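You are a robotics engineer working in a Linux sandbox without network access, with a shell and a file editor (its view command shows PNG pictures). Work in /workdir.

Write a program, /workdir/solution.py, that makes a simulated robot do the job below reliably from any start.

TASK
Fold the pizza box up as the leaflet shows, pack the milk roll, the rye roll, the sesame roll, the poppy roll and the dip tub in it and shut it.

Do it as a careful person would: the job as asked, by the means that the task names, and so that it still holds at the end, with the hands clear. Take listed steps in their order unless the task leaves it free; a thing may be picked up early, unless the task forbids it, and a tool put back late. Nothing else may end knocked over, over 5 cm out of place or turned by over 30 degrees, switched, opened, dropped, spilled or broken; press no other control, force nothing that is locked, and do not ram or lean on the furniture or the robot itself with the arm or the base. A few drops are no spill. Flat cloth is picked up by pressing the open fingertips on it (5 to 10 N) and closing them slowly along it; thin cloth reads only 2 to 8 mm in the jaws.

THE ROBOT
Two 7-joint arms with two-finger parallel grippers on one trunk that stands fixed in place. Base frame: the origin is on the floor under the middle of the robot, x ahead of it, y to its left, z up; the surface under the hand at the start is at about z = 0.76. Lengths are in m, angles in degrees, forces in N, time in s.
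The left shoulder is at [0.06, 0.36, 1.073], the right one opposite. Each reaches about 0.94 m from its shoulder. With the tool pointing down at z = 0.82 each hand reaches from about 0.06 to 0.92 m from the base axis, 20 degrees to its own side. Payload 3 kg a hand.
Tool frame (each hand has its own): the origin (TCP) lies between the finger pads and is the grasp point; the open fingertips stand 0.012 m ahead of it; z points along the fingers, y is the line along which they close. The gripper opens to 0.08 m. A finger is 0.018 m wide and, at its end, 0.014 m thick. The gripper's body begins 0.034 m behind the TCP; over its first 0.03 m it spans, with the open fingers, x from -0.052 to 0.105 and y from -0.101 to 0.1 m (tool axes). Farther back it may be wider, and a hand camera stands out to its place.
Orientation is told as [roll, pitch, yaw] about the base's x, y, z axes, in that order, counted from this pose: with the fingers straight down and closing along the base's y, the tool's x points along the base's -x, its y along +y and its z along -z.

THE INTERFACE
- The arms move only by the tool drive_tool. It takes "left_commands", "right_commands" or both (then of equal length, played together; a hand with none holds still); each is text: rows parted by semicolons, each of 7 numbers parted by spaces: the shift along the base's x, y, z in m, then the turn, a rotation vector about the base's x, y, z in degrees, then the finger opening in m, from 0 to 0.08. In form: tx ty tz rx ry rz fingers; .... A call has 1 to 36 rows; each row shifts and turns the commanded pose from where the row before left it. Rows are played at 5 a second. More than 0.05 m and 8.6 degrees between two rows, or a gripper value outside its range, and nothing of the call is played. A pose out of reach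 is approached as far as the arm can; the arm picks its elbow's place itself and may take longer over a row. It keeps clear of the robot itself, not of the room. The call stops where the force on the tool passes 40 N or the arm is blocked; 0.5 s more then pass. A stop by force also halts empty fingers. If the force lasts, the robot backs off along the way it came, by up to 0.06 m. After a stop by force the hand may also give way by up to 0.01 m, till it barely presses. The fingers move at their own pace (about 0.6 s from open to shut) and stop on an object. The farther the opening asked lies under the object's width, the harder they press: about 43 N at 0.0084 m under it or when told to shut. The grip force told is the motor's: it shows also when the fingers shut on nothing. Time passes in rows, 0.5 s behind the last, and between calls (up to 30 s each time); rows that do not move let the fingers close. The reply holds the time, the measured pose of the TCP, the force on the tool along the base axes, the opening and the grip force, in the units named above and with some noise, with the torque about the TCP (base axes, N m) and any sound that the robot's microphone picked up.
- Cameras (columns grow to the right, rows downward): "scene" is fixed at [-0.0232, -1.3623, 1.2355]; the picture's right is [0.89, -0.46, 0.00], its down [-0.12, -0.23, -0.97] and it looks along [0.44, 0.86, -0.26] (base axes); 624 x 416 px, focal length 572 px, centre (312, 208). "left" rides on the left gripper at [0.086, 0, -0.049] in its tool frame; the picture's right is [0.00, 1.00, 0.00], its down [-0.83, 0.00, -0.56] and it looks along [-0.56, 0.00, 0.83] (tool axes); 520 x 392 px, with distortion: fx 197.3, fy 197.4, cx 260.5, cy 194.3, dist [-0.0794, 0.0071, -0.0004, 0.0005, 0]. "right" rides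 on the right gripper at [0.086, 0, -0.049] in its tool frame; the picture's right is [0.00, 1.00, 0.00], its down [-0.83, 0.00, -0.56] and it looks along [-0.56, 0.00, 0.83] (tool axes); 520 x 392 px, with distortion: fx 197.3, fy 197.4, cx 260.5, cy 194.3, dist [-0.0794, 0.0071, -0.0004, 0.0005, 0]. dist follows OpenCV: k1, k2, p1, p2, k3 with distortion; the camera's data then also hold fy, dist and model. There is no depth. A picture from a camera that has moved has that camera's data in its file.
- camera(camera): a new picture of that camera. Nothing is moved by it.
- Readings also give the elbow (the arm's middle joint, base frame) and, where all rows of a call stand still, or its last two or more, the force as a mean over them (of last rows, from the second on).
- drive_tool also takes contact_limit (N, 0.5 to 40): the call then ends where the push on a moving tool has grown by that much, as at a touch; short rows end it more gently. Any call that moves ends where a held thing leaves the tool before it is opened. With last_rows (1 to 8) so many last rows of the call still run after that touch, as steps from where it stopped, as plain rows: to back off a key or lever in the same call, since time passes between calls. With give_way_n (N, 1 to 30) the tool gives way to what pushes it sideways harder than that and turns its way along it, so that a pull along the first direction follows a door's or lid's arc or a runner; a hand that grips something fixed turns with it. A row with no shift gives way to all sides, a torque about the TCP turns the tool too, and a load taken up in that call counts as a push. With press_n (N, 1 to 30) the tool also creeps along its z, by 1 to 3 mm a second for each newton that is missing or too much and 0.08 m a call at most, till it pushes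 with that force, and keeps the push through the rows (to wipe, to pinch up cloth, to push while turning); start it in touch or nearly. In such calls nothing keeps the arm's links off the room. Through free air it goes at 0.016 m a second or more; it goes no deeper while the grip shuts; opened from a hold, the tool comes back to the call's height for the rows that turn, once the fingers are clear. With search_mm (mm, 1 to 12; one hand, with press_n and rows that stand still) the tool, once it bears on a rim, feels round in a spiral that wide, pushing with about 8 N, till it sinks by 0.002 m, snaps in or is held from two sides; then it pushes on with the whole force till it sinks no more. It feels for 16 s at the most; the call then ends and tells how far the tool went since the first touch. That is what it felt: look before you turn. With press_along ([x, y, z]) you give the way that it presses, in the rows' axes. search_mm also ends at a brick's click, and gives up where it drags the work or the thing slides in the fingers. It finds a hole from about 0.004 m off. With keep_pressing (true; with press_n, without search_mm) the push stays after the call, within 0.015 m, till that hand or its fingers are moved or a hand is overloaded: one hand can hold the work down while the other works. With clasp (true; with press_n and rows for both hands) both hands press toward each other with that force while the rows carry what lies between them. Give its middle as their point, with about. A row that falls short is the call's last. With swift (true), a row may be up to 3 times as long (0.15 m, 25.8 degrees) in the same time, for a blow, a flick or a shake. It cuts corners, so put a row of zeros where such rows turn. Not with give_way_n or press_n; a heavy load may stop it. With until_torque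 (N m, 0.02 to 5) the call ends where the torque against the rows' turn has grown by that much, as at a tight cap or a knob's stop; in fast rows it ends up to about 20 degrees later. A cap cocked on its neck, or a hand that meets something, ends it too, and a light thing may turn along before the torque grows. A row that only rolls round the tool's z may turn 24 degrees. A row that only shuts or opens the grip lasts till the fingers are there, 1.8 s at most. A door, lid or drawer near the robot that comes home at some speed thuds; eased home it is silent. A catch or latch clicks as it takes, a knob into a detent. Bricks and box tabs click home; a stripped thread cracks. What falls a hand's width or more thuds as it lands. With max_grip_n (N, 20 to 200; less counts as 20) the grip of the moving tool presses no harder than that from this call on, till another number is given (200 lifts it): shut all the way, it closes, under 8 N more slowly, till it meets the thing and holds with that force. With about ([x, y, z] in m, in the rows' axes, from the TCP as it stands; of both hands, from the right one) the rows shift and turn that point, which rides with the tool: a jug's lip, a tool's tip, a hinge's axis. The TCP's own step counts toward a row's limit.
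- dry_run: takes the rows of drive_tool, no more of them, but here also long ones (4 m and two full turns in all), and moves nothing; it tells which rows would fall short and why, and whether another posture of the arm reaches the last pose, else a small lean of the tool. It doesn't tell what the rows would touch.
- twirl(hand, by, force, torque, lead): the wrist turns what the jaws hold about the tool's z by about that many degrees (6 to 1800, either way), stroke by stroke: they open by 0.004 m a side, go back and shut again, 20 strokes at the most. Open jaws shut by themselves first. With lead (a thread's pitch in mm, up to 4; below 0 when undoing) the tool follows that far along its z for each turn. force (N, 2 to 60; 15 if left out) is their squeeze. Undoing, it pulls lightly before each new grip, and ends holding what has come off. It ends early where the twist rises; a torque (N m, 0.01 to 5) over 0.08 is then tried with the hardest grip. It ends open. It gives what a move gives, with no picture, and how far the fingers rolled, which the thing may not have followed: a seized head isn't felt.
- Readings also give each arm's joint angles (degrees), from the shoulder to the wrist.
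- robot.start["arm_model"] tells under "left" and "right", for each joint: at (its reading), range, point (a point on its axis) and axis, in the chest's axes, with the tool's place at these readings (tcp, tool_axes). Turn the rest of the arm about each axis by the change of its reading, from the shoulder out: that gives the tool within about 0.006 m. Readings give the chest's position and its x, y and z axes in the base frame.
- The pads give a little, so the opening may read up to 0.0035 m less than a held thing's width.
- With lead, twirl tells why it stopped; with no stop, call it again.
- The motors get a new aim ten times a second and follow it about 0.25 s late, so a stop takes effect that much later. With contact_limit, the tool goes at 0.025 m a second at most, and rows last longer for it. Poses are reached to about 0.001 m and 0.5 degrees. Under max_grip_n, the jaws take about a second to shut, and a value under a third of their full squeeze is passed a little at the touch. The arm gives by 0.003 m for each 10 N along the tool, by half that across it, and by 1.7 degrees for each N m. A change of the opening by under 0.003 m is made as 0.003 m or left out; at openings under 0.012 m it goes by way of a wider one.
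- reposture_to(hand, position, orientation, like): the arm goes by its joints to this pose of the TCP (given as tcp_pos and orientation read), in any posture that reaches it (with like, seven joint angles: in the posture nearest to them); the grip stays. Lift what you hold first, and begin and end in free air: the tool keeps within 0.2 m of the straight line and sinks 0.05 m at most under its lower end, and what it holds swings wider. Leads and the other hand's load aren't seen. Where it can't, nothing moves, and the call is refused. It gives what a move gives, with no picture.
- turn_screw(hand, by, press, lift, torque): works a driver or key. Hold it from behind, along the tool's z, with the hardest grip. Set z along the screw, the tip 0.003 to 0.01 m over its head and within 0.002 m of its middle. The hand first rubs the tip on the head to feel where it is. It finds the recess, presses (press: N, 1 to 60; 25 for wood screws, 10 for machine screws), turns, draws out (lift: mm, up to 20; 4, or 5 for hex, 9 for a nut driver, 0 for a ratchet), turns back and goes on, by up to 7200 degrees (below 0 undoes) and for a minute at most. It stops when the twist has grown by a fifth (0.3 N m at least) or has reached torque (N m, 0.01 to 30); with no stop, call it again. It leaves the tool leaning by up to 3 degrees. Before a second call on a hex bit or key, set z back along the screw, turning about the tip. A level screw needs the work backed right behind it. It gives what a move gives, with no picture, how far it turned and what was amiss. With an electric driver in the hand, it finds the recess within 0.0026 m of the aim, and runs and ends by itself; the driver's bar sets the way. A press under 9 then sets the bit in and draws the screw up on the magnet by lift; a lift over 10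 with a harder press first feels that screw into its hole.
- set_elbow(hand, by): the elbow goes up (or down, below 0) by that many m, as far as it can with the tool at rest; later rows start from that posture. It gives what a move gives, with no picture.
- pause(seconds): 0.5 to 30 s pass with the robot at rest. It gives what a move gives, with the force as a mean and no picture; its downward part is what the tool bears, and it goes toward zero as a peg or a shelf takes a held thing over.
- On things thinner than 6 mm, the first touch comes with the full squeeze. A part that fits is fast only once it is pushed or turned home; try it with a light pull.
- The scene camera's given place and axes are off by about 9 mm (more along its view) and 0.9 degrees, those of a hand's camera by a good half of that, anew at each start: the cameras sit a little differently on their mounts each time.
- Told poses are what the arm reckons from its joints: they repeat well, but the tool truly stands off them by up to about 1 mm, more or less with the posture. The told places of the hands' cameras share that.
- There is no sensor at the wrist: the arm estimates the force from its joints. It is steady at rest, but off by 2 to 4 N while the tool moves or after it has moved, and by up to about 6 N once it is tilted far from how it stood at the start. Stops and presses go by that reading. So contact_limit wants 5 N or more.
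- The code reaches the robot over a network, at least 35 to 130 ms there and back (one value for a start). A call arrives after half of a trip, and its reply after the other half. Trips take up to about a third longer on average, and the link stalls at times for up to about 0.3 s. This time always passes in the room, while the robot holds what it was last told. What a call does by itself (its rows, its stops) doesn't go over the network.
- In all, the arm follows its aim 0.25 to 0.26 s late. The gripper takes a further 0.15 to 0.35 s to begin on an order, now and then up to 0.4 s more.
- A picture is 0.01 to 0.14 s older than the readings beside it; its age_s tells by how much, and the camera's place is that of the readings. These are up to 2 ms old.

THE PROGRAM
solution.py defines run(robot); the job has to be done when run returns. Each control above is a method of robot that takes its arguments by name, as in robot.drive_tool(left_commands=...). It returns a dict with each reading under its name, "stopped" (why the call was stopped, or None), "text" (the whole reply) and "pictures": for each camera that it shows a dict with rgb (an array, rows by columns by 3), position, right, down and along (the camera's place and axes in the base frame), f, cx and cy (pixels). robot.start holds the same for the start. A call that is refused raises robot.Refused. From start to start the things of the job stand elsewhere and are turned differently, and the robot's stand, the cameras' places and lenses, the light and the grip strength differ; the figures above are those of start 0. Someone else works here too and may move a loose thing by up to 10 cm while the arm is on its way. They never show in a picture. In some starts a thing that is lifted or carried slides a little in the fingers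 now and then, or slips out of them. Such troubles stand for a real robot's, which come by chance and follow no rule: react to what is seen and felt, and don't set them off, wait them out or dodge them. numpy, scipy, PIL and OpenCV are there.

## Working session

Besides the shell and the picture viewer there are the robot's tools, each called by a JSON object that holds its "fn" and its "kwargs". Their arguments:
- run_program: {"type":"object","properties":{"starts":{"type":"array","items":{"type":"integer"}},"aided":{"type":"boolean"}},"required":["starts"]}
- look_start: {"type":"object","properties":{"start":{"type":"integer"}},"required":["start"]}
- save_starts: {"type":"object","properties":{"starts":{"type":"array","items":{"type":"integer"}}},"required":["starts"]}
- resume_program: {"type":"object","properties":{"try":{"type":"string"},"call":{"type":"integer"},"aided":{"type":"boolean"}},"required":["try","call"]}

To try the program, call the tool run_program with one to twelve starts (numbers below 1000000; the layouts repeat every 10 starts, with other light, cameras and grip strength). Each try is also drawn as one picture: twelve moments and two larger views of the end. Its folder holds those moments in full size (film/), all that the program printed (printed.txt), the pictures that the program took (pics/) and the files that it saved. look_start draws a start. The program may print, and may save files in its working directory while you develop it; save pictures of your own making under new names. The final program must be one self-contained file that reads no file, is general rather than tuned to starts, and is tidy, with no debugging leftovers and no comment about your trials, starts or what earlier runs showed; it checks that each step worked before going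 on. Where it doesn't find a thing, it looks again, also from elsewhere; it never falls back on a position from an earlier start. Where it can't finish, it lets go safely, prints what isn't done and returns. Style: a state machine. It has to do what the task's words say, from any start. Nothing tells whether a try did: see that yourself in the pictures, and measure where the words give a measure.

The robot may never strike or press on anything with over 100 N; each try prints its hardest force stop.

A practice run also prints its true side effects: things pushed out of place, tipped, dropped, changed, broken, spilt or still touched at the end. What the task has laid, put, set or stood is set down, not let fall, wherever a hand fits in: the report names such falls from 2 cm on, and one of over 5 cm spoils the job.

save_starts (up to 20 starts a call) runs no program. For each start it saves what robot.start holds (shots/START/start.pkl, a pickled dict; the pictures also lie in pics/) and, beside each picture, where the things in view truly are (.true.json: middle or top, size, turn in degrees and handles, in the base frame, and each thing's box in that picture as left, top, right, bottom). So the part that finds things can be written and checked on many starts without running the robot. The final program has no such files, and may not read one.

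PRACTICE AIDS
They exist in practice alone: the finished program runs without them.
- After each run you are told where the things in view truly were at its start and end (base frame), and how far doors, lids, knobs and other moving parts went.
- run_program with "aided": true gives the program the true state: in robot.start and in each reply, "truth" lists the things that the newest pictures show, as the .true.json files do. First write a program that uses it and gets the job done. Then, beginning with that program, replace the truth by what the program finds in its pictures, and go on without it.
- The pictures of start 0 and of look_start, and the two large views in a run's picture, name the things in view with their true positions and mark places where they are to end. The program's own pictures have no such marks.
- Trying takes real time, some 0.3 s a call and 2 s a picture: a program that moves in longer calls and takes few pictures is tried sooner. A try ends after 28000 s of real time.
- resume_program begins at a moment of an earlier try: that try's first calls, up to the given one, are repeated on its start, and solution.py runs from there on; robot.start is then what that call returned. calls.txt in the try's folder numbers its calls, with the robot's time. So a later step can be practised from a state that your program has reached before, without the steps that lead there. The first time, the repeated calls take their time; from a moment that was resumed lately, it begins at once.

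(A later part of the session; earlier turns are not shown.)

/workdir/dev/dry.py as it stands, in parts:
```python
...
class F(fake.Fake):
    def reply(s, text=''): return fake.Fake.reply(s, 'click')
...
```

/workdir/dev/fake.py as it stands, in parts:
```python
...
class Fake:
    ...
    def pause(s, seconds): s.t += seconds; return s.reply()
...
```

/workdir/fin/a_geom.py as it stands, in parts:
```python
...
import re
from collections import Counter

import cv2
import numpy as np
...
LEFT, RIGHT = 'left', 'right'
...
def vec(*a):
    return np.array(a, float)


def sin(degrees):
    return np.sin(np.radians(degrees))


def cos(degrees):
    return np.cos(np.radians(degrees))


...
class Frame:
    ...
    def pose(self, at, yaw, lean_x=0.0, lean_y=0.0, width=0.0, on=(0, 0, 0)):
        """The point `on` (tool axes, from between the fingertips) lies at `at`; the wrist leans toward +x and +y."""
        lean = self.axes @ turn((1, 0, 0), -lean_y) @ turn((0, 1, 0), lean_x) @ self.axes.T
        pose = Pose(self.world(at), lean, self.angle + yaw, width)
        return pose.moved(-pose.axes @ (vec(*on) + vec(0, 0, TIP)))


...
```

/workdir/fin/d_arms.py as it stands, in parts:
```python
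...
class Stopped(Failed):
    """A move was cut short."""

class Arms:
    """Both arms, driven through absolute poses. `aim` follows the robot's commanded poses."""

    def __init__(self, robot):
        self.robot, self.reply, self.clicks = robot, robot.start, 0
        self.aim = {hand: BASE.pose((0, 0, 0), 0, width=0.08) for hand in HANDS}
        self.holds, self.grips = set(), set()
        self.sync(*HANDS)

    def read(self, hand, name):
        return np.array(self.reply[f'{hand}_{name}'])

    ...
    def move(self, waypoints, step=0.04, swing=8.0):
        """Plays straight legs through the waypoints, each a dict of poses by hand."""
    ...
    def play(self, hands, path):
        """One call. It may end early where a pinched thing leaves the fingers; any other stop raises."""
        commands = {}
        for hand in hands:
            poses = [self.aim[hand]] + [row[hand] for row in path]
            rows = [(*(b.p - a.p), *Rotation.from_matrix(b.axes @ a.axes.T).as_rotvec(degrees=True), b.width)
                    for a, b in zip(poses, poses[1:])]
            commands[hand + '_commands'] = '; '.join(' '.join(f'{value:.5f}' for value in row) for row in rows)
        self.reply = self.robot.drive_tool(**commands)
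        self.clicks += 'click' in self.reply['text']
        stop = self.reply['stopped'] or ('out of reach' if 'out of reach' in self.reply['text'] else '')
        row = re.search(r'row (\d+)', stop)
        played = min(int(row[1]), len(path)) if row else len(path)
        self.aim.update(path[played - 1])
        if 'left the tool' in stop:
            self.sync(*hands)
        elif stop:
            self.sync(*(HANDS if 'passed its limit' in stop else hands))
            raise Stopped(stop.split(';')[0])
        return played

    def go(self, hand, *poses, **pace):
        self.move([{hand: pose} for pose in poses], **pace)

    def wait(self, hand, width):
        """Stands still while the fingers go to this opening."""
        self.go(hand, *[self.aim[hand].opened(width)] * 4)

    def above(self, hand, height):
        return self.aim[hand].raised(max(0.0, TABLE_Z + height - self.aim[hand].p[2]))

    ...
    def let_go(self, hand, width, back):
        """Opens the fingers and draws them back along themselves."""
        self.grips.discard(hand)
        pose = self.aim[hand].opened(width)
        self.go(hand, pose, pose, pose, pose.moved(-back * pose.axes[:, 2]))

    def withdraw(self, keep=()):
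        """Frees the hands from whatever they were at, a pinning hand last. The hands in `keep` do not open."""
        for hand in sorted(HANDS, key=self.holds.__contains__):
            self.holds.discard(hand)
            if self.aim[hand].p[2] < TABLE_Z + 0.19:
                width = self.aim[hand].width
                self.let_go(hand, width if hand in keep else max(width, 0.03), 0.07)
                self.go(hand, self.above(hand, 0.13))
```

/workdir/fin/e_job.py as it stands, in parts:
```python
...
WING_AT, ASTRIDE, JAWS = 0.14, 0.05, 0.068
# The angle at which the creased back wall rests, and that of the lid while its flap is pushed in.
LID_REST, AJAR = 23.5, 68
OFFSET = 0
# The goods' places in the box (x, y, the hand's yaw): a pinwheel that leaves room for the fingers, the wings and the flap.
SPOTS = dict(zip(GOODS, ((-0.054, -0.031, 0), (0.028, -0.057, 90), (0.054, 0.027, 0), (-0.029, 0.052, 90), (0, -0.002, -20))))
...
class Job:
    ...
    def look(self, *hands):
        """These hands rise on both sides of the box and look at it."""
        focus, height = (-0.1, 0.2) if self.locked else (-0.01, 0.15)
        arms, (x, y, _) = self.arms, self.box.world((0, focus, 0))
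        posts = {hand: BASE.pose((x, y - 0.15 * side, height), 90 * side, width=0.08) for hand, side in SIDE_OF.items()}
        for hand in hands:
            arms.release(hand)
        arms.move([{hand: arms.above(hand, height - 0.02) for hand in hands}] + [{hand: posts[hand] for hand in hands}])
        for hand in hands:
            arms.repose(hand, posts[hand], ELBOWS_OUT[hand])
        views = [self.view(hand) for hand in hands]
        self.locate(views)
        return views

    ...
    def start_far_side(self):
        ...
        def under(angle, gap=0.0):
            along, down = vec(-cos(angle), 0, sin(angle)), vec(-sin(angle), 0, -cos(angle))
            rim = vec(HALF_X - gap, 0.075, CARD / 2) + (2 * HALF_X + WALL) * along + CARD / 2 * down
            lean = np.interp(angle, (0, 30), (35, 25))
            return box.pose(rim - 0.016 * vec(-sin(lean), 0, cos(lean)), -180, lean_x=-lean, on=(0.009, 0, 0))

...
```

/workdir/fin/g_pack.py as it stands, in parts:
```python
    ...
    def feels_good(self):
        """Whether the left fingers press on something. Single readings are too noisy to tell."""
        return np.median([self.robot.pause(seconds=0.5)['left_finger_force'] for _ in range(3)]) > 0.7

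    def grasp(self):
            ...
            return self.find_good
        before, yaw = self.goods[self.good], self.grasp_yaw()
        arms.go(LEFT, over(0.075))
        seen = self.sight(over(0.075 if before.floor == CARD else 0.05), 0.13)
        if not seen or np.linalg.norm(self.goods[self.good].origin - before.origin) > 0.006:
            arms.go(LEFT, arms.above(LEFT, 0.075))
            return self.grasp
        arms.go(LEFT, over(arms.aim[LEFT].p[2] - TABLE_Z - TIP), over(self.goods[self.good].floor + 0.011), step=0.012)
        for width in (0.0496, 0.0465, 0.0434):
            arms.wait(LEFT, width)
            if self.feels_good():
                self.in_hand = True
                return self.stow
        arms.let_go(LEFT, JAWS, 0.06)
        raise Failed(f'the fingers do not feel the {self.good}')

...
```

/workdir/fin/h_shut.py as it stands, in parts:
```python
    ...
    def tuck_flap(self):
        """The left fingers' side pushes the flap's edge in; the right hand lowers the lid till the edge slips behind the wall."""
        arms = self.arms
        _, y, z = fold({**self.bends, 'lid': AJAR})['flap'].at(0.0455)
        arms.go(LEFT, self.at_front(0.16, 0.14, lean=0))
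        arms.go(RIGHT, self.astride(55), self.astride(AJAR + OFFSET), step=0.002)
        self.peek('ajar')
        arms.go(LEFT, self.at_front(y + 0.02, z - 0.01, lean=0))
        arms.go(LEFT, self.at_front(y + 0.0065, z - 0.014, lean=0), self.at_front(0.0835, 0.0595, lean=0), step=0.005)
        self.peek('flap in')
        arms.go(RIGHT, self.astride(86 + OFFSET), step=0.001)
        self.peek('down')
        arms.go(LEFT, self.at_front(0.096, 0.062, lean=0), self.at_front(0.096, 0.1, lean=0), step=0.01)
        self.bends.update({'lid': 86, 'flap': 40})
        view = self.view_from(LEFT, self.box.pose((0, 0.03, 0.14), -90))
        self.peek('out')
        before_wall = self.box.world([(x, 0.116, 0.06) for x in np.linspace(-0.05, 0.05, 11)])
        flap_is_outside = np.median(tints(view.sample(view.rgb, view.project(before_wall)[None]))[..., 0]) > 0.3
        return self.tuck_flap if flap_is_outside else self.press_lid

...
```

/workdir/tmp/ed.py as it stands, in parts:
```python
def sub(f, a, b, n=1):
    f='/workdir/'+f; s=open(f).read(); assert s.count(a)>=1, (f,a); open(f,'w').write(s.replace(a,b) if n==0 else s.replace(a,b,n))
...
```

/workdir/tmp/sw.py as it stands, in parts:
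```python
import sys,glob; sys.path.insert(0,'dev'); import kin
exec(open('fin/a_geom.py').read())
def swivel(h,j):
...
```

{"fn": "run_program", "kwargs": {"starts": [0,3,7], "aided": true}}

```text
start 0: the program ran to its end; ended at 640 s after 479 calls; force stops 0; side effects: knot roll broken; knot roll broken; knot roll broken; picture: runs/069_start0/film.png
truly, at the start (base frame, m): pizza box middle [0.604, -0.255, 0.761], turned -178.0 degrees; milk roll middle [0.475, 0.112, 0.782], turned -80.0 degrees; pizza box inside top [0.604, -0.256, 0.763], turned -178.0 degrees; rye roll middle [0.489, 0.03, 0.781], turned -55.0 degrees; sesame roll middle [0.56, 0.127, 0.781], turned -30.0 degrees; poppy roll middle [0.574, 0.044, 0.781], turned -5.0 degrees; dip tub middle [0.669, 0.04, 0.773], turned -88.0 degrees; pizza box back wall middle [0.608, -0.378, 0.761], turned to -0.0 degrees (shut 90.0, open 0.0); pizza box right side middle [0.486, -0.258, 0.761], turned to 0.0 degrees (shut 90.0, open 0.0); pizza box right back ear middle [0.49, -0.381, 0.761], turned to 0.0 degrees (shut 90.0, open 0.0); pizza box left side middle [0.722, -0.251, 0.761], turned to 0.0 degrees (shut 90.0, open 0.0); pizza box left back ear middle [0.726, -0.373, 0.761], turned to 0.0 degrees (shut 90.0, open 0.0); pizza box front wall middle [0.6, -0.131, 0.761], turned to -0.0 degrees (shut 90.0, open 0.0); pizza box lid middle [0.612, -0.496, 0.761], turned to 0.0 degrees (shut 90.0, open 0.0); pizza box right front ear middle [0.482, -0.136, 0.761], turned to -0.0 degrees (shut 90.0, open 0.0); pizza box right lid wing middle [0.504, -0.503, 0.761], turned to 0.0 degrees (shut 90.0, open 0.0)
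truly, at the end (base frame, m): pizza box middle [0.604, -0.255, 0.761], turned -178.0 degrees; milk roll middle [0.478, 0.113, 0.782], turned -80.0 degrees; pizza box inside top [0.604, -0.256, 0.763], turned -178.0 degrees; rye roll middle [0.49, 0.029, 0.781], turned -55.0 degrees; sesame roll middle [0.561, 0.128, 0.781], turned -39.0 degrees; poppy roll middle [0.574, 0.044, 0.781], turned -6.0 degrees; dip tub middle [0.669, 0.04, 0.773], turned -88.0 degrees; bread board middle [0.525, 0.078, 0.764], turned -80.0 degrees; pizza box inner wall middle [0.598, -0.072, 0.761], turned to -0.0 degrees (shut 90.0, open 0.0); pizza box wall top middle [0.599, -0.101, 0.761], turned to -0.0 degrees (shut 90.0, open 0.0); pizza box front wall middle [0.6, -0.131, 0.761], turned to -0.0 degrees (shut 90.0, open 0.0); pizza box right front ear middle [0.482, -0.136, 0.761], turned to -0.0 degrees (shut 90.0, open 0.0); pizza box left front ear middle [0.718, -0.128, 0.761], turned to -0.0 degrees (shut 90.0, open 0.0); pizza box leaflet middle [0.829, 0.158, 0.893], turned -79.0 degrees; pizza box back wall middle [0.608, -0.378, 0.761], turned to -0.0 degrees (shut 90.0, open 0.0); pizza box right side middle [0.486, -0.258, 0.761], turned to 0.0 degrees (shut 90.0, open 0.0)
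truly, parts that move: pizza box back wall turns from 90 (shut) to 0 (open) degrees: -0 at the start, -0 to -0 on the way, -0 at the end; pizza box right side turns from 90 (shut) to 0 (open) degrees: 0 at the start, 0 to 0 on the way, 0 at the end; pizza box right back ear turns from 90 (shut) to 0 (open) degrees: 0 at the start, 0 to 0 on the way, 0 at the end; pizza box left side turns from 90 (shut) to 0 (open) degrees: 0 at the start, 0 to 0 on the way, 0 at the end; pizza box left back ear turns from 90 (shut) to 0 (open) degrees: 0 at the start, 0 to 0 on the way, 0 at the end; pizza box front wall turns from 90 (shut) to 0 (open) degrees: -0 at the start, -0 to -0 on the way, -0 at the end; pizza box lid turns from 90 (shut) to 0 (open) degrees: 0 at the start, 0 to 0 on the way, 0 at the end; pizza box right front ear turns from 90 (shut) to 0 (open) degrees: -0 at the start, -0 to -0 on the way, -0 at the end

start 3: the program ran to its end; ended at 644 s after 479 calls; force stops 0; side effects: knot roll broken; knot roll broken; knot roll broken; picture: runs/069_start3/film.png
truly, at the start (base frame, m): pizza box middle [0.608, -0.288, 0.761], turned -171.0 degrees; milk roll middle [0.47, 0.145, 0.782], turned -77.0 degrees; pizza box inside top [0.608, -0.29, 0.763], turned -171.0 degrees; rye roll middle [0.488, 0.063, 0.781], turned -52.0 degrees; sesame roll middle [0.554, 0.164, 0.781], turned -27.0 degrees; poppy roll middle [0.572, 0.082, 0.781], turned -2.0 degrees; dip tub middle [0.671, 0.062, 0.773], turned -99.0 degrees; pizza box back wall middle [0.628, -0.41, 0.761], turned to -0.0 degrees (shut 90.0, open 0.0); pizza box left side middle [0.725, -0.269, 0.761], turned to 0.0 degrees (shut 90.0, open 0.0); pizza box right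 side middle [0.491, -0.307, 0.761], turned to 0.0 degrees (shut 90.0, open 0.0); pizza box left back ear middle [0.744, -0.39, 0.761], turned to 0.0 degrees (shut 90.0, open 0.0); pizza box front wall middle [0.588, -0.166, 0.761], turned to -0.0 degrees (shut 90.0, open 0.0); pizza box right back ear middle [0.511, -0.428, 0.761], turned to 0.0 degrees (shut 90.0, open 0.0); pizza box wall top middle [0.583, -0.137, 0.761], turned to -0.0 degrees (shut 90.0, open 0.0); pizza box left front ear middle [0.705, -0.148, 0.761], turned to -0.0 degrees (shut 90.0, open 0.0); pizza box right front ear middle [0.472, -0.186, 0.761], turned to -0.0 degrees (shut 90.0, open 0.0)
truly, at the end (base frame, m): pizza box middle [0.608, -0.288, 0.761], turned -171.0 degrees; milk roll middle [0.473, 0.146, 0.782], turned -88.0 degrees; pizza box inside top [0.608, -0.29, 0.763], turned -171.0 degrees; rye roll middle [0.489, 0.063, 0.781], turned -52.0 degrees; sesame roll middle [0.554, 0.165, 0.781], turned -32.0 degrees; poppy roll middle [0.572, 0.082, 0.781], turned -4.0 degrees; dip tub middle [0.671, 0.062, 0.773], turned -99.0 degrees; bread board middle [0.521, 0.114, 0.764], turned -77.0 degrees; pizza box inner wall middle [0.579, -0.108, 0.761], turned to -0.0 degrees (shut 90.0, open 0.0); pizza box wall top middle [0.583, -0.137, 0.761], turned to -0.0 degrees (shut 90.0, open 0.0); pizza box leaflet middle [0.83, 0.16, 0.893], turned -75.0 degrees; pizza box front wall middle [0.588, -0.166, 0.761], turned to -0.0 degrees (shut 90.0, open 0.0); pizza box left front ear middle [0.705, -0.148, 0.761], turned to -0.0 degrees (shut 90.0, open 0.0); pizza box right front ear middle [0.472, -0.186, 0.761], turned to -0.0 degrees (shut 90.0, open 0.0); pizza box back wall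 middle [0.628, -0.41, 0.761], turned to -0.0 degrees (shut 90.0, open 0.0); pizza box left side middle [0.725, -0.269, 0.761], turned to 0.0 degrees (shut 90.0, open 0.0)
truly, parts that move: pizza box back wall turns from 90 (shut) to 0 (open) degrees: -0 at the start, -0 to -0 on the way, -0 at the end; pizza box left side turns from 90 (shut) to 0 (open) degrees: 0 at the start, 0 to 0 on the way, 0 at the end; pizza box right side turns from 90 (shut) to 0 (open) degrees: 0 at the start, 0 to 0 on the way, 0 at the end; pizza box left back ear turns from 90 (shut) to 0 (open) degrees: 0 at the start, 0 to 0 on the way, 0 at the end; pizza box front wall turns from 90 (shut) to 0 (open) degrees: -0 at the start, -0 to -0 on the way, -0 at the end; pizza box right back ear turns from 90 (shut) to 0 (open) degrees: 0 at the start, 0 to 0 on the way, 0 at the end; pizza box wall top turns from 90 (shut) to 0 (open) degrees: -0 at the start, -0 to -0 on the way, -0 at the end; pizza box left front ear turns from 90 (shut) to 0 (open) degrees: -0 at the start, -0 to -0 on the way, -0 at the end

start 7: the program ran to its end; ended at 667 s after 479 calls; force stops 0; side effects: knot roll broken; knot roll broken; knot roll broken; picture: runs/069_start7/film.png
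truly, at the start (base frame, m): pizza box middle [0.586, -0.151, 0.761], turned -171.0 degrees; milk roll middle [0.487, 0.222, 0.782], turned -90.0 degrees; pizza box inside top [0.586, -0.153, 0.763], turned -171.0 degrees; rye roll middle [0.487, 0.138, 0.781], turned -65.0 degrees; sesame roll middle [0.573, 0.222, 0.781], turned -40.0 degrees; poppy roll middle [0.573, 0.138, 0.781], turned -15.0 degrees; dip tub middle [0.667, 0.129, 0.773], turned -85.0 degrees; pizza box right side middle [0.47, -0.171, 0.761], turned to 0.0 degrees (shut 90.0, open 0.0); pizza box right back ear middle [0.49, -0.291, 0.761], turned to 0.0 degrees (shut 90.0, open 0.0); pizza box back wall middle [0.606, -0.273, 0.761], turned to -0.0 degrees (shut 90.0, open 0.0); bread board middle [0.53, 0.18, 0.764], turned -90.0 degrees; pizza box right front ear middle [0.45, -0.05, 0.761], turned to -0.0 degrees (shut 90.0, open 0.0); pizza box front wall middle [0.566, -0.03, 0.761], turned to -0.0 degrees (shut 90.0, open 0.0); pizza box left side middle [0.703, -0.132, 0.761], turned to 0.0 degrees (shut 90.0, open 0.0); pizza box wall top middle [0.561, 0.0, 0.761], turned to -0.0 degrees (shut 90.0, open 0.0); pizza box left back ear middle [0.723, -0.253, 0.761], turned to 0.0 degrees (shut 90.0, open 0.0)
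truly, at the end (base frame, m): pizza box middle [0.586, -0.151, 0.761], turned -171.0 degrees; milk roll middle [0.512, 0.223, 0.782], turned -72.0 degrees; pizza box inside top [0.586, -0.153, 0.763], turned -171.0 degrees; rye roll middle [0.487, 0.138, 0.781], turned -65.0 degrees; sesame roll middle [0.572, 0.221, 0.781], turned -49.0 degrees; poppy roll middle [0.572, 0.136, 0.781], turned -23.0 degrees; dip tub middle [0.667, 0.129, 0.773], turned -85.0 degrees; bread board middle [0.53, 0.18, 0.764], turned -90.0 degrees; pizza box inner wall middle [0.556, 0.029, 0.761], turned to -0.0 degrees (shut 90.0, open 0.0); pizza box wall top middle [0.561, 0.0, 0.761], turned to -0.0 degrees (shut 90.0, open 0.0); pizza box front wall middle [0.566, -0.03, 0.761], turned to -0.0 degrees (shut 90.0, open 0.0); pizza box left front ear middle [0.683, -0.011, 0.761], turned to -0.0 degrees (shut 90.0, open 0.0); pizza box right front ear middle [0.45, -0.05, 0.761], turned to -0.0 degrees (shut 90.0, open 0.0); pizza box leaflet middle [0.819, 0.257, 0.893], turned -80.0 degrees; pizza box left side middle [0.703, -0.132, 0.761], turned to 0.0 degrees (shut 90.0, open 0.0); pizza box right side middle [0.47, -0.171, 0.761], turned to 0.0 degrees (shut 90.0, open 0.0)
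truly, parts that move: pizza box right side turns from 90 (shut) to 0 (open) degrees: 0 at the start, 0 to 0 on the way, 0 at the end; pizza box right back ear turns from 90 (shut) to 0 (open) degrees: 0 at the start, 0 to 0 on the way, 0 at the end; pizza box back wall turns from 90 (shut) to 0 (open) degrees: -0 at the start, -0 to -0 on the way, -0 at the end; pizza box right front ear turns from 90 (shut) to 0 (open) degrees: -0 at the start, -0 to -0 on the way, -0 at the end; pizza box front wall turns from 90 (shut) to 0 (open) degrees: -0 at the start, -0 to -0 on the way, -0 at the end; pizza box left side turns from 90 (shut) to 0 (open) degrees: 0 at the start, 0 to 0 on the way, 0 at the end; pizza box wall top turns from 90 (shut) to 0 (open) degrees: -0 at the start, -0 to -0 on the way, -0 at the end; pizza box left back ear turns from 90 (shut) to 0 (open) degrees: 0 at the start, 0 to 0 on the way, 0 at the end
```

```bash
cd /workdir; f() { awk '{printf "%s%s %s %s %s %s|%s %s\n", substr($1,1,1), $2, $3, $5, $6, $7, $9, $10}' runs/069_start$1/log.txt; }; paste <(f 0) <(f 3) <(f 7) | column -t -s $'\t'
```

```text
bash: column: command not found
```

```bash
cd /workdir; f() { awk '{printf "%s%s %s %s %s %s|%s %s\n", substr($1,1,1), $2, $3, $5, $6, $7, $9, $10}' runs/069_start$1/log.txt; }; paste <(f 0) <(f 3 | cut -d' ' -f3-) <(f 7| cut -d' ' -f3-)
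```

```text
m0 A 43.0 1.3s! 43.0/3|43.0 2.8	43.0 1.4s! 42.8/3|43.0 3.1	43.0 1.3s! 42.9/3|42.9 2.8
m0 B 43.0 1.8s 43.7/3|43.7 2.6	43.0 1.7s 44.0/2|44.0 2.2	43.0 1.8s 43.7/2|43.7 2.5
m0 C 43.0 2.1s! 42.7/3|42.7 3.1	41.5 2.1s! 41.5/22|42.3 1.9	43.0 2.9s 43.3/3|43.3 2.5
m0 D 43.0 1.9s! 43.0/3|43.0 2.6	40.0 2.0s! 35.2/11|40.8 2.2	43.0 2.6s 43.3/3|43.3 3.1
m0 E 43.0 2.1s 43.4/3|43.4 2.6	38.5 2.2s 39.3/3|39.3 3.2	43.0 1.7s! 42.5/1|43.3 3.0
m0 A 43.0 1.1s! 42.7/3|42.7 3.0	38.5 1.6s 39.3/3|39.3 3.1	43.0 1.5s! 42.9/3|42.9 3.0
m0 B 43.0 1.8s 43.4/3|43.4 2.7	38.5 1.7s 39.5/2|39.5 2.7	43.0 1.8s 43.7/2|43.7 2.5
m0 C 43.0 3.0s 43.4/3|43.4 3.0	38.5 1.8s 39.8/2|39.8 2.6	43.0 2.8s 43.3/3|43.3 2.6
m0 D 43.0 2.1s! 43.0/3|43.0 2.7	38.5 2.1s! 33.8/11|39.3 1.9	43.0 2.6s 43.3/3|43.3 2.9
m0 E 43.0 2.2s 43.7/2|43.7 2.5	37.0 3.1s! 37.0/1|37.7 2.5	43.0 1.7s! 42.9/22|43.3 0.7
m0 A 43.0 1.6s 43.7/2|43.7 2.7	37.0 1.6s 37.5/3|37.5 2.7	41.5 1.8s 41.8/1|41.8 1.8
m0 B 43.0 1.8s 43.4/3|43.0 2.7	37.0 1.7s 37.7/3|37.7 2.4	40.0 1.8s 40.3/2|40.3 2.2
m0 C 43.0 3.2s 43.4/3|43.4 2.6	37.0 2.0s 38.0/2|38.0 2.3	40.0 3.2s 40.3/1|40.3 2.0
m0 D 43.0 2.5s 43.0/3|43.0 2.7	37.0 2.3s! 34.0/14|38.0 2.2	38.5 2.2s! 38.9/4|38.9 2.8
m0 E 43.0 2.1s! 35.7/10|42.7 1.0	37.0 2.1s 38.0/3|38.0 2.2	38.5 2.1s 39.2/3|39.2 3.0
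m90 A 45.0 1.3s! 45.1/4|45.1 4.1	45.0 1.8s! 55.0/0|45.7 2.3	45.0 1.2s! 37.4/10|44.8 2.7
m90 B 46.0 2.0s 46.9/3|46.9 2.8	45.0 1.6s 45.7/3|45.7 2.6	45.0 1.8s 45.1/1|45.1 0.9
m90 C 46.0 2.3s! 46.2/4|46.2 3.1	45.0 1.9s 45.7/2|45.7 2.3	43.5 2.2s! 43.3/1|43.3 1.5
m90 D 46.0 1.9s! 45.5/3|45.8 3.4	45.0 2.1s! 40.0/10|45.5 2.1	42.0 2.6s 42.2/2|42.2 1.9
m90 E 46.0 2.2s 46.5/3|46.2 2.7	43.5 2.2s 44.5/2|44.5 2.5	40.5 2.2s 41.1/3|41.1 3.1
m90 A 46.0 1.3s! 43.7/4|46.5 4.8	43.5 1.4s! 39.0/11|44.0 1.9	40.5 1.4s 40.7/2|40.7 2.3
m90 B 47.0 1.3s! 45.8/2|45.8 2.4	42.0 2.3s 42.5/3|42.5 3.4	40.5 1.9s! 34.8/16|40.3 1.3
m90 C 47.0 2.5s 47.3/2|47.3 1.8	42.0 1.8s 43.0/3|43.0 2.7	39.0 2.8s 39.6/1|39.6 1.8
m90 D 45.5 2.1s! 45.8/2|45.8 2.7	42.0 2.1s! 37.7/12|43.0 2.2	37.5 2.6s 37.7/3|37.7 3.0
m90 E 45.5 2.4s! 45.1/0|45.1 1.0	40.5 2.2s 41.5/3|41.3 2.9	37.5 1.8s! 38.1/2|38.1 2.5
m90 A 44.0 1.4s! 44.1/2|44.1 1.7	40.5 1.5s! 40.5/21|41.5 2.7	37.5 1.5s 38.1/2|38.1 2.7
m90 B 42.5 1.5s! 42.7/2|42.7 2.5	40.5 1.7s 41.3/4|41.0 2.8	37.5 1.8s 37.7/3|37.7 2.7
m90 C 42.5 2.5s! 42.7/2|42.7 2.5	40.5 2.0s 41.5/3|41.3 2.8	37.5 3.0s! 37.7/3|37.7 2.9
m90 D 42.5 2.6s! 42.7/3|42.7 2.5	40.5 2.5s! 36.5/12|41.5 5.3	37.5 1.9s! 36.3/0|36.3 0.1
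m90 E 42.5 2.6s! 42.3/0|42.7 1.5	41.5 2.1s 42.5/2|42.5 1.8	36.0 2.1s 36.3/0|36.3 0.1
s0 A 43.0 1.6s 43.7/3|43.7 2.6	43.0 1.4s 43.5/3|43.5 2.5	43.0 1.4s 43.7/2|43.3 2.0
s0 B 43.0 1.8s 43.4/3|43.4 2.7	43.0 1.7s 43.5/2|43.5 2.4	41.5 2.0s 42.2/2|42.2 3.0
s0 C 43.0 2.5s! 43.0/3|43.0 2.7	43.0 1.8s 43.7/2|43.7 2.3	41.5 3.4s! 41.8/2|41.8 2.8
s0 D 43.0 1.9s! 43.0/3|43.0 3.0	43.0 2.0s! 37.7/10|43.2 2.3	41.5 2.6s 41.8/3|41.8 2.7
s0 E 43.0 2.2s 43.4/3|43.4 2.8	43.0 2.2s 43.2/1|43.2 1.7	41.5 2.7s! 41.1/0|41.4 0.5
s0 A 43.0 1.0s! 35.3/10|43.0 1.4	41.5 1.7s 41.8/3|41.8 2.6	40.0 1.3s! 39.6/1|39.6 1.2
s0 B 41.5 1.4s! 41.6/2|41.6 2.1	41.5 2.0s! 41.5/8|42.3 1.6	38.5 2.0s! 38.5/1|38.5 2.0
s0 C 40.0 2.7s! 37.8/4|39.5 4.6	40.0 2.3s 40.5/2|40.5 2.8	37.0 3.4s 37.4/3|37.4 2.9
s0 D 41.0 2.3s! 40.9/2|40.9 1.2	40.0 2.1s! 35.5/11|40.5 2.0	37.0 2.2s! 37.0/3|37.0 3.2
s0 E 39.5 1.4s! 39.5/2|39.5 1.8	38.5 2.1s 39.8/2|39.8 2.4	37.0 2.2s 37.4/2|37.4 2.6
s0 A 38.0 1.3s 38.1/3|38.1 2.7	38.5 2.1s! 33.8/10|39.5 1.9	37.0 1.4s 37.7/3|37.7 3.0
s0 B 38.0 1.8s 38.8/2|38.8 2.4	37.0 2.3s 38.0/3|38.0 3.2	37.0 1.8s 37.4/3|37.4 2.7
s0 C 38.0 2.6s! 37.8/3|37.8 3.0	37.0 2.0s 37.5/3|37.5 3.0	37.0 2.8s 37.7/2|37.7 2.1
s0 D 38.0 2.6s 38.1/2|38.1 2.5	37.0 2.5s! 37.5/1|38.0 2.4	35.5 2.0s! 35.5/4|35.5 4.7
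s0 E 38.0 2.1s 38.8/2|38.8 2.2	37.0 2.2s 38.0/2|38.0 2.3	36.5 2.2s 37.4/3|37.4 2.9
s90 A 45.0 1.7s 45.8/4|45.8 3.3	45.0 2.2s! 46.0/2|46.0 3.3	45.0 1.6s 45.5/4|45.5 3.8
s90 B 45.0 1.8s 45.8/4|45.8 3.8	45.0 2.3s 46.0/4|46.0 3.6	45.0 1.7s 45.5/4|45.5 3.9
s90 C 45.0 2.4s! 38.1/12|44.8 3.8	45.0 1.7s 46.2/3|46.2 3.0	45.0 3.0s 45.5/4|45.5 3.5
s90 D 45.0 2.1s! 37.8/10|45.1 1.4	45.0 2.1s! 40.3/11|45.5 1.8	45.0 2.1s! 45.1/4|45.1 3.9
s90 E 43.5 1.4s! 43.7/2|43.7 1.5	43.5 2.2s 44.7/3|44.7 2.4	45.0 2.2s 45.9/3|45.9 3.4
s90 A 42.0 1.7s 42.3/2|42.3 1.4	43.5 1.8s! 43.5/2|43.5 3.1	45.0 1.8s 45.1/4|45.1 3.6
s90 B 40.5 1.8s 40.6/2|40.6 2.6	43.5 1.8s 44.7/3|44.7 2.4	45.0 1.5s 45.9/3|45.9 3.3
s90 C 40.5 2.5s! 40.6/2|40.6 2.4	43.5 2.6s 44.0/3|44.2 2.4	45.0 3.0s 45.5/4|45.5 3.7
s90 D 40.5 2.2s! 40.6/2|40.6 2.4	43.5 2.1s! 38.5/11|44.0 2.6	45.0 2.5s 45.9/4|45.9 3.4
s90 E 40.5 2.2s 40.9/2|40.9 1.9	43.5 2.2s 44.0/2|44.0 1.9	45.0 2.2s 45.5/4|45.5 4.0
s90 A 39.0 1.7s 39.2/4|39.2 3.4	42.0 1.5s! 37.5/11|43.0 2.0	45.0 1.1s! 37.7/10|45.5 0.7
s90 B 39.0 1.8s 39.9/3|39.9 2.8	40.5 2.0s! 40.5/1|41.5 3.0	43.5 1.5s! 43.7/1|43.7 1.5
s90 C 39.0 2.9s 39.5/3|39.5 3.2	40.5 1.8s 41.8/2|41.8 2.7	42.0 2.3s! 41.4/3|41.4 2.3
s90 D 39.0 2.1s! 38.8/4|38.8 4.1	40.5 2.1s! 40.0/5|40.0 4.3	42.0 2.3s! 42.2/2|42.2 2.0
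s90 E 40.0 2.1s 40.3/3|40.3 2.5	41.5 2.2s 42.3/2|42.3 2.5	40.5 2.2s 40.7/2|40.7 2.6
p0 A 43.0 0.8s! 42.7/1|43.0 1.6	43.0 1.4s 43.2/3|43.2 2.7	43.0 1.6s 43.7/2|43.7 2.5
p0 B 41.5 1.3s! 40.6/3|40.6 3.1	43.0 1.9s! 38.0/10|43.2 1.2	43.0 1.8s 43.3/3|43.3 2.8
p0 C 41.5 2.5s 42.0/2|42.0 2.2	41.5 1.8s 42.5/2|42.5 2.1	43.0 3.2s 43.3/2|43.3 2.6
p0 D 40.0 2.6s 40.3/3|40.3 3.3	40.0 2.3s! 35.7/0|40.8 1.9	43.0 2.6s 43.3/3|43.3 2.7
p0 E 40.0 1.5s! 32.9/11|39.5 0.6	38.5 2.1s 39.3/2|39.3 2.9	43.0 1.6s! 42.9/1|43.3 2.6
p0 A 38.5 1.1s! 38.1/2|38.1 1.6	38.5 1.5s 39.0/3|39.3 3.0	43.0 1.3s! 37.7/18|42.9 0.8
p0 B 37.0 1.7s 37.4/2|37.4 1.8	38.5 1.8s 39.5/2|39.5 3.1	41.5 1.4s! 41.4/0|41.4 1.3
p0 C 35.5 3.2s 36.0/3|36.0 2.7	38.5 1.8s 39.5/3|39.5 2.7	40.0 2.7s 40.3/2|40.3 1.9
p0 D 35.5 2.5s 36.0/3|36.0 2.8	38.5 2.1s! 34.0/12|38.2 6.6	38.5 2.6s 38.9/2|38.9 2.7
p0 E 35.5 2.2s 35.7/3|35.7 3.5	39.5 2.2s 40.0/1|40.0 2.0	38.5 1.6s! 38.1/0|38.9 3.1
p0 A 35.5 1.6s 35.7/3|35.7 3.1	38.0 1.9s! 37.7/0|38.7 2.2	38.5 0.8s! 37.4/4|38.5 1.3
p0 B 35.5 1.9s! 36.0/2|36.0 2.7	36.5 2.5s 37.2/4|37.2 3.2	37.0 1.5s! 36.3/3|36.3 2.1
p0 C 35.5 2.8s! 45.5/0|36.0 2.8	36.5 1.8s 37.5/3|37.5 2.7	35.5 2.9s! 33.7/6|35.5 3.1
p0 D 35.5 2.6s 36.0/2|36.0 3.2	36.5 2.9s! 37.0/1|37.0 5.3	35.5 2.6s 35.9/2|35.9 1.6
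p0 E 35.5 1.8s! 35.7/1|36.0 3.0	37.5 2.1s 37.7/2|37.7 2.0	34.0 2.1s 34.4/2|34.4 2.1
p90 A 45.0 1.8s 45.5/4|45.5 3.6	45.0 1.8s 45.2/3|45.2 3.7	45.0 1.5s 45.9/4|45.9 2.8
p90 B 45.0 1.6s! 45.1/0|45.8 3.5	45.0 1.7s 45.7/3|45.7 3.2	45.0 1.8s 45.9/4|45.9 3.3
p90 C 45.0 2.7s 45.8/3|45.8 3.3	45.0 1.8s 46.2/3|46.2 3.1	45.0 3.1s 45.9/4|45.9 3.2
p90 D 45.0 2.0s! 45.1/4|45.1 3.6	45.0 2.0s! 40.0/11|45.5 2.1	45.0 2.6s 45.9/3|45.9 4.2
p90 E 45.0 2.2s 45.8/3|45.8 3.4	43.5 2.1s 44.7/2|44.7 2.2	46.0 2.2s 46.2/3|46.2 3.0
p90 A 45.0 1.6s 45.1/4|45.1 3.5	42.0 2.0s! 42.8/2|43.2 3.4	46.0 1.9s 46.2/3|46.2 2.7
p90 B 45.0 2.0s 45.8/3|45.8 3.4	42.0 2.3s 42.8/4|42.8 3.7	46.0 1.6s! 38.5/9|46.2 0.9
p90 C 45.0 2.5s 45.8/3|45.8 3.2	42.0 1.8s 43.2/3|43.5 3.3	44.5 2.7s! 43.3/2|43.3 2.4
p90 D 45.0 2.6s 45.5/4|45.5 3.4	42.0 2.1s! 37.7/12|43.0 2.3	44.5 2.1s! 44.8/2|44.8 1.5
p90 E 45.0 2.1s 45.1/3|45.1 3.7	42.0 2.1s 43.0/2|43.0 2.6	43.0 1.6s! 43.3/3|42.9 2.3
p90 A 45.0 1.5s! 54.6/2|45.1 1.0	42.0 1.4s! 42.0/3|42.0 3.1	43.0 1.3s! 42.9/3|42.9 2.6
p90 B 43.5 1.4s! 43.4/2|43.4 1.7	42.0 1.8s 43.0/2|43.0 2.2	43.0 1.7s 43.3/2|43.3 1.7
p90 C 42.0 2.8s 42.3/3|42.3 2.2	40.5 2.3s! 39.0/19|41.3 2.6	41.5 3.2s 42.5/3|42.5 3.0
p90 D 40.5 2.5s 40.9/3|40.9 3.4	40.5 2.1s! 36.0/11|41.3 2.3	41.5 2.5s 42.2/3|42.2 3.1
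p90 E 40.5 1.7s! 37.8/28|40.9 1.0	40.5 2.2s 41.3/2|41.3 2.5	41.5 2.2s 41.8/3|41.8 3.5
```

```bash
cd /workdir; for s in 0 6; do grep -A14 'see .* poppy' runs/056_start$s/log.txt | head -22; done; grep -h 'peek.*lifted\|peek.*carried' runs/056_start[06]/log.txt | awk '{printf "%s;", $0} END {print ""}' | sed 's/   peek//g'
```

```text
   see 322 poppy roll [-1.  1.] yaw 1 floor 0.008/0.008 
   see 325 poppy roll [-0.  1.] yaw -6 floor 0.008/0.008 
   feel 0.0496 0.05 0.0 False
   - 331 grasp stopped in row 4 (left hand): the held thing left the tool; the commanded pose is now the 
   feel 0.0465 0.0462 1.9 True
@335 stow
   peek 337 lifted [-1.  0. 29.] 0 0.0458 0.1
   peek 339 carried [150.  86.  71.] 0 0.0458 0.1
@341 grasp
   moved poppy roll [ 85. 151.] 0.008 hand z 0.125
   see 343 poppy roll None 
@343 find_good
   see 346 poppy roll None 
   see 348 poppy roll [-0.  0.] yaw -2 floor 0.008/0.008 
@348 grasp
   see 350 poppy roll [-0.  1.] yaw 1 floor 0.008/0.008 
   see 353 poppy roll [-0.  0.] yaw -7 floor 0.008/0.008 
   feel 0.0496 0.05 0.0 False
   - 359 grasp stopped in row 4 (left hand): the held thing left the tool; the commanded pose is now the 
   feel 0.0465 0.0462 0.9 True
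@363 stow
   peek 365 lifted [-0. -0.  9.] 0 0.0462 1.2
   see 324 poppy roll [-2.  0.] yaw 2 floor 0.008/0.008 
   see 327 poppy roll [-2.  1.] yaw -2 floor 0.008/0.008 
   feel 0.0496 0.0499 0.1 False
   - 333 grasp stopped in row 4 (left hand): the held thing left the tool; the commanded pose is now the 
   feel 0.0465 0.0463 1.6 True
@337 stow
   peek 339 lifted [-3. -1. 29.] 0 0.0461 0.0
   peek 341 carried [229.  56.  71.] 0 0.0461 0.0
@343 grasp
   moved poppy roll [ 54. 229.] 0.008 hand z 0.125
   see 345 poppy roll None 
@345 find_good
   see 348 poppy roll None 
   see 350 poppy roll [-1.  1.] yaw -3 floor 0.008/0.008 
@350 grasp
   see 352 poppy roll [-2.  1.] yaw 1 floor 0.008/0.008 
   see 355 poppy roll [-1.  1.] yaw -3 floor 0.008/0.008 
   feel 0.0496 0.0499 0.0 False
   - 361 grasp stopped in row 4 (left hand): the held thing left the tool; the commanded pose is now the 
   feel 0.0465 0.0463 1.1 True
@365 stow
   peek 367 lifted [-2. -1.  9.] 0 0.0463 1.4
 270 lifted [-1. -1.  9.] 1 0.0434 2.3; 272 carried [-1.  1.  9.] 0 0.0434 2.8; 289 lifted [ 0. -0. 10.] 0 0.0514 5.9; 291 carried [-0. -1.  9.] 0 0.0514 6.7; 313 lifted [-2. -0. 10.] 2 0.0462 1.4; 315 carried [-1. -1. 10.] 2 0.0462 0.9; 337 lifted [-1.  0. 29.] 0 0.0458 0.1; 339 carried [150.  86.  71.] 0 0.0458 0.1; 365 lifted [-0. -0.  9.] 0 0.0462 1.2; 367 carried [-1.  0. 10.] 0 0.0462 1.4; 384 lifted [ 0. -0. 10.] 0 0.0518 17.1; 386 carried [ 1. -1. 14.] 0 0.0511 19.7; 272 lifted [-2.  1.  9.] 1 0.0463 1.0; 274 carried [0. 1. 8.] 1 0.0463 1.2; 291 lifted [-0.  0.  9.] 0 0.0514 6.2; 293 carried [-0. -0.  9.] 0 0.0514 6.0; 315 lifted [-0.  0. 11.] 2 0.0463 1.0; 317 carried [-1. -0. 11.] 2 0.0463 1.3; 339 lifted [-3. -1. 29.] 0 0.0461 0.0; 341 carried [229.  56.  71.] 0 0.0461 0.0; 367 lifted [-2. -1.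  9.] 0 0.0463 1.4; 369 carried [-2. -1.  9.] 0 0.0463 1.0; 386 lifted [-0.  1. 10.] 0 0.0516 21.1; 388 carried [-0. -1. 10.] 0 0.0516 20.8;
```

```bash
cd /workdir
python - <<'EOF'
exec(open('/workdir/tmp/ed.py').read())
sub('fin/e_job.py', "OFFSET = 0\n", "")
sub('fin/h_shut.py', "AJAR + OFFSET", "AJAR")
sub('fin/h_shut.py', "86 + OFFSET", "88")
sub('fin/e_job.py', "return box.pose(rim - 0.016 * vec(-sin(lean), 0, cos(lean)), -180, lean_x=-lean, on=(0.009, 0, 0))",
    "return box.pose(rim, -180 - lean / 4, lean_x=-lean, lean_y=15, on=(0.009, 0, -0.017))")
sub('fin/d_arms.py', '''class Arms:''', '''class OutOfReach(Stopped):
    """A hand came as near to its aim as the arm allows."""


class Arms:''')
sub('fin/d_arms.py', "raise Stopped(stop.split(';')[0])", "raise Stopped(stop.split(';')[0]) if self.reply['stopped'] else OutOfReach(stop)")
sub('fin/d_arms.py', '''                self.let_go(hand, width if hand in keep else max(width, 0.03), 0.07)
                self.go(hand, self.above(hand, 0.13))''', '''                with suppress(OutOfReach):
                    self.let_go(hand, width if hand in keep else max(width, 0.03), 0.07)
                with suppress(OutOfReach):
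                    self.go(hand, self.above(hand, 0.13))''')
sub('fin/a_geom.py', "from collections import Counter\n", "from collections import Counter\nfrom contextlib import suppress\n")
sub('fin/e_job.py', "        arms.move([{hand: arms.above(hand, height - 0.02) for hand in hands}] + [{hand: posts[hand] for hand in hands}])\n",
 "        with suppress(OutOfReach):\n            arms.move([{hand: arms.above(hand, height - 0.02) for hand in hands}, {hand: posts[hand] for hand in hands}])\n")
sub('fin/g_pack.py', "return np.median([self.robot.pause(seconds=0.5)['left_finger_force'] for _ in range(3)]) > 0.7",
    "return np.mean([self.robot.pause(seconds=0.5)['left_finger_force'] for _ in range(5)][1:]) > 0.65")
sub('fin/g_pack.py', '''        for width in (0.0496, 0.0465, 0.0434):
            arms.wait(LEFT, width)
            if self.feels_good():
                self.in_hand = True
                return self.stow
        arms.let_go(LEFT, JAWS, 0.06)
''', '''        for width in GRIPS:
            arms.wait(LEFT, width)
            if self.feels_good():
                self.in_hand = True
                return self.stow
            arms.wait(LEFT, JAWS)
''')
sub('fin/e_job.py', "# The angle at which the creased", "# The openings tried on a good: the steps are fine, for the jaws may overshoot and dent a roll that is already squeezed.\nGRIPS = np.arange(0.0505, 0.042, -0.0016)\n# The angle at which the creased")
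EOF
python dev/dry.py 0123456789; python mk.py RESUME=056_start9@222 TRACE=4 STOP=square_wings
```

```text
== layout 0
inner_wall   | gap=-3(hand/hand inner_wall+27)
lock_tabs    | gap=7(hand/hand look+8<lock_tabs+21)
wings        | gap=15(hand/hand wings+19)
time 696.3000000000138
== layout 1
inner_wall   | gap=-3(hand/hand inner_wall+27)
lock_tabs    | gap=7(hand/hand look+8<lock_tabs+21)
flap         | ml=8(j4 flap+11)
wings        | gap=15(hand/hand wings+17)
time 708.300000000016
== layout 2
inner_wall   | gap=-3(hand/hand inner_wall+27)
lock_tabs    | gap=7(hand/hand look+8<lock_tabs+21)
flap         | ml=8(j4 flap+11)
wings        | gap=15(hand/hand wings+17)
time 711.500000000016
== layout 3
inner_wall   | gap=-3(hand/hand inner_wall+27)
lock_tabs    | gap=7(hand/hand look+8<lock_tabs+21)
flap         | ml=8(j4 flap+11)
wings        | gap=15(hand/hand wings+17)
time 708.700000000016
== layout 4
inner_wall   | gap=-3(hand/hand inner_wall+27)
lock_tabs    | gap=7(hand/hand look+8<lock_tabs+21)
wings        | gap=15(hand/hand wings+17)
time 708.900000000016
== layout 5
inner_wall   | gap=-3(hand/hand inner_wall+27)
lock_tabs    | gap=7(hand/hand look+8<lock_tabs+21)
flap         | ml=8(j4 flap+11)
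wings        | gap=15(hand/hand wings+19)
time 698.5000000000144
== layout 6
inner_wall   | gap=-3(hand/hand inner_wall+27)
lock_tabs    | gap=7(hand/hand look+8<lock_tabs+21)
flap         | ml=8(j4 flap+11)
wings        | gap=15(hand/hand wings+17)
time 711.5000000000165
== layout 7
inner_wall   | gap=-3(hand/hand inner_wall+27)
lock_tabs    | gap=7(hand/hand look+8<lock_tabs+21)
flap         | ml=8(j4 flap+11)
wings        | gap=15(hand/hand wings+17)
time 707.3000000000161
== layout 8
inner_wall   | gap=-3(hand/hand inner_wall+27)
lock_tabs    | gap=7(hand/hand look+8<lock_tabs+21)
flap         | ml=8(j4 flap+11)
wings        | gap=15(hand/hand wings+17)
time 698.3000000000143
== layout 9
inner_wall   | gap=-3(hand/hand inner_wall+27)
lock_tabs    | gap=7(hand/hand look+8<lock_tabs+21)
flap         | ml=8(j4 flap+11)
wings        | gap=15(hand/hand wings+19)
time 708.100000000016
resume /workdir/runs/056_start9/state222.pkl
```

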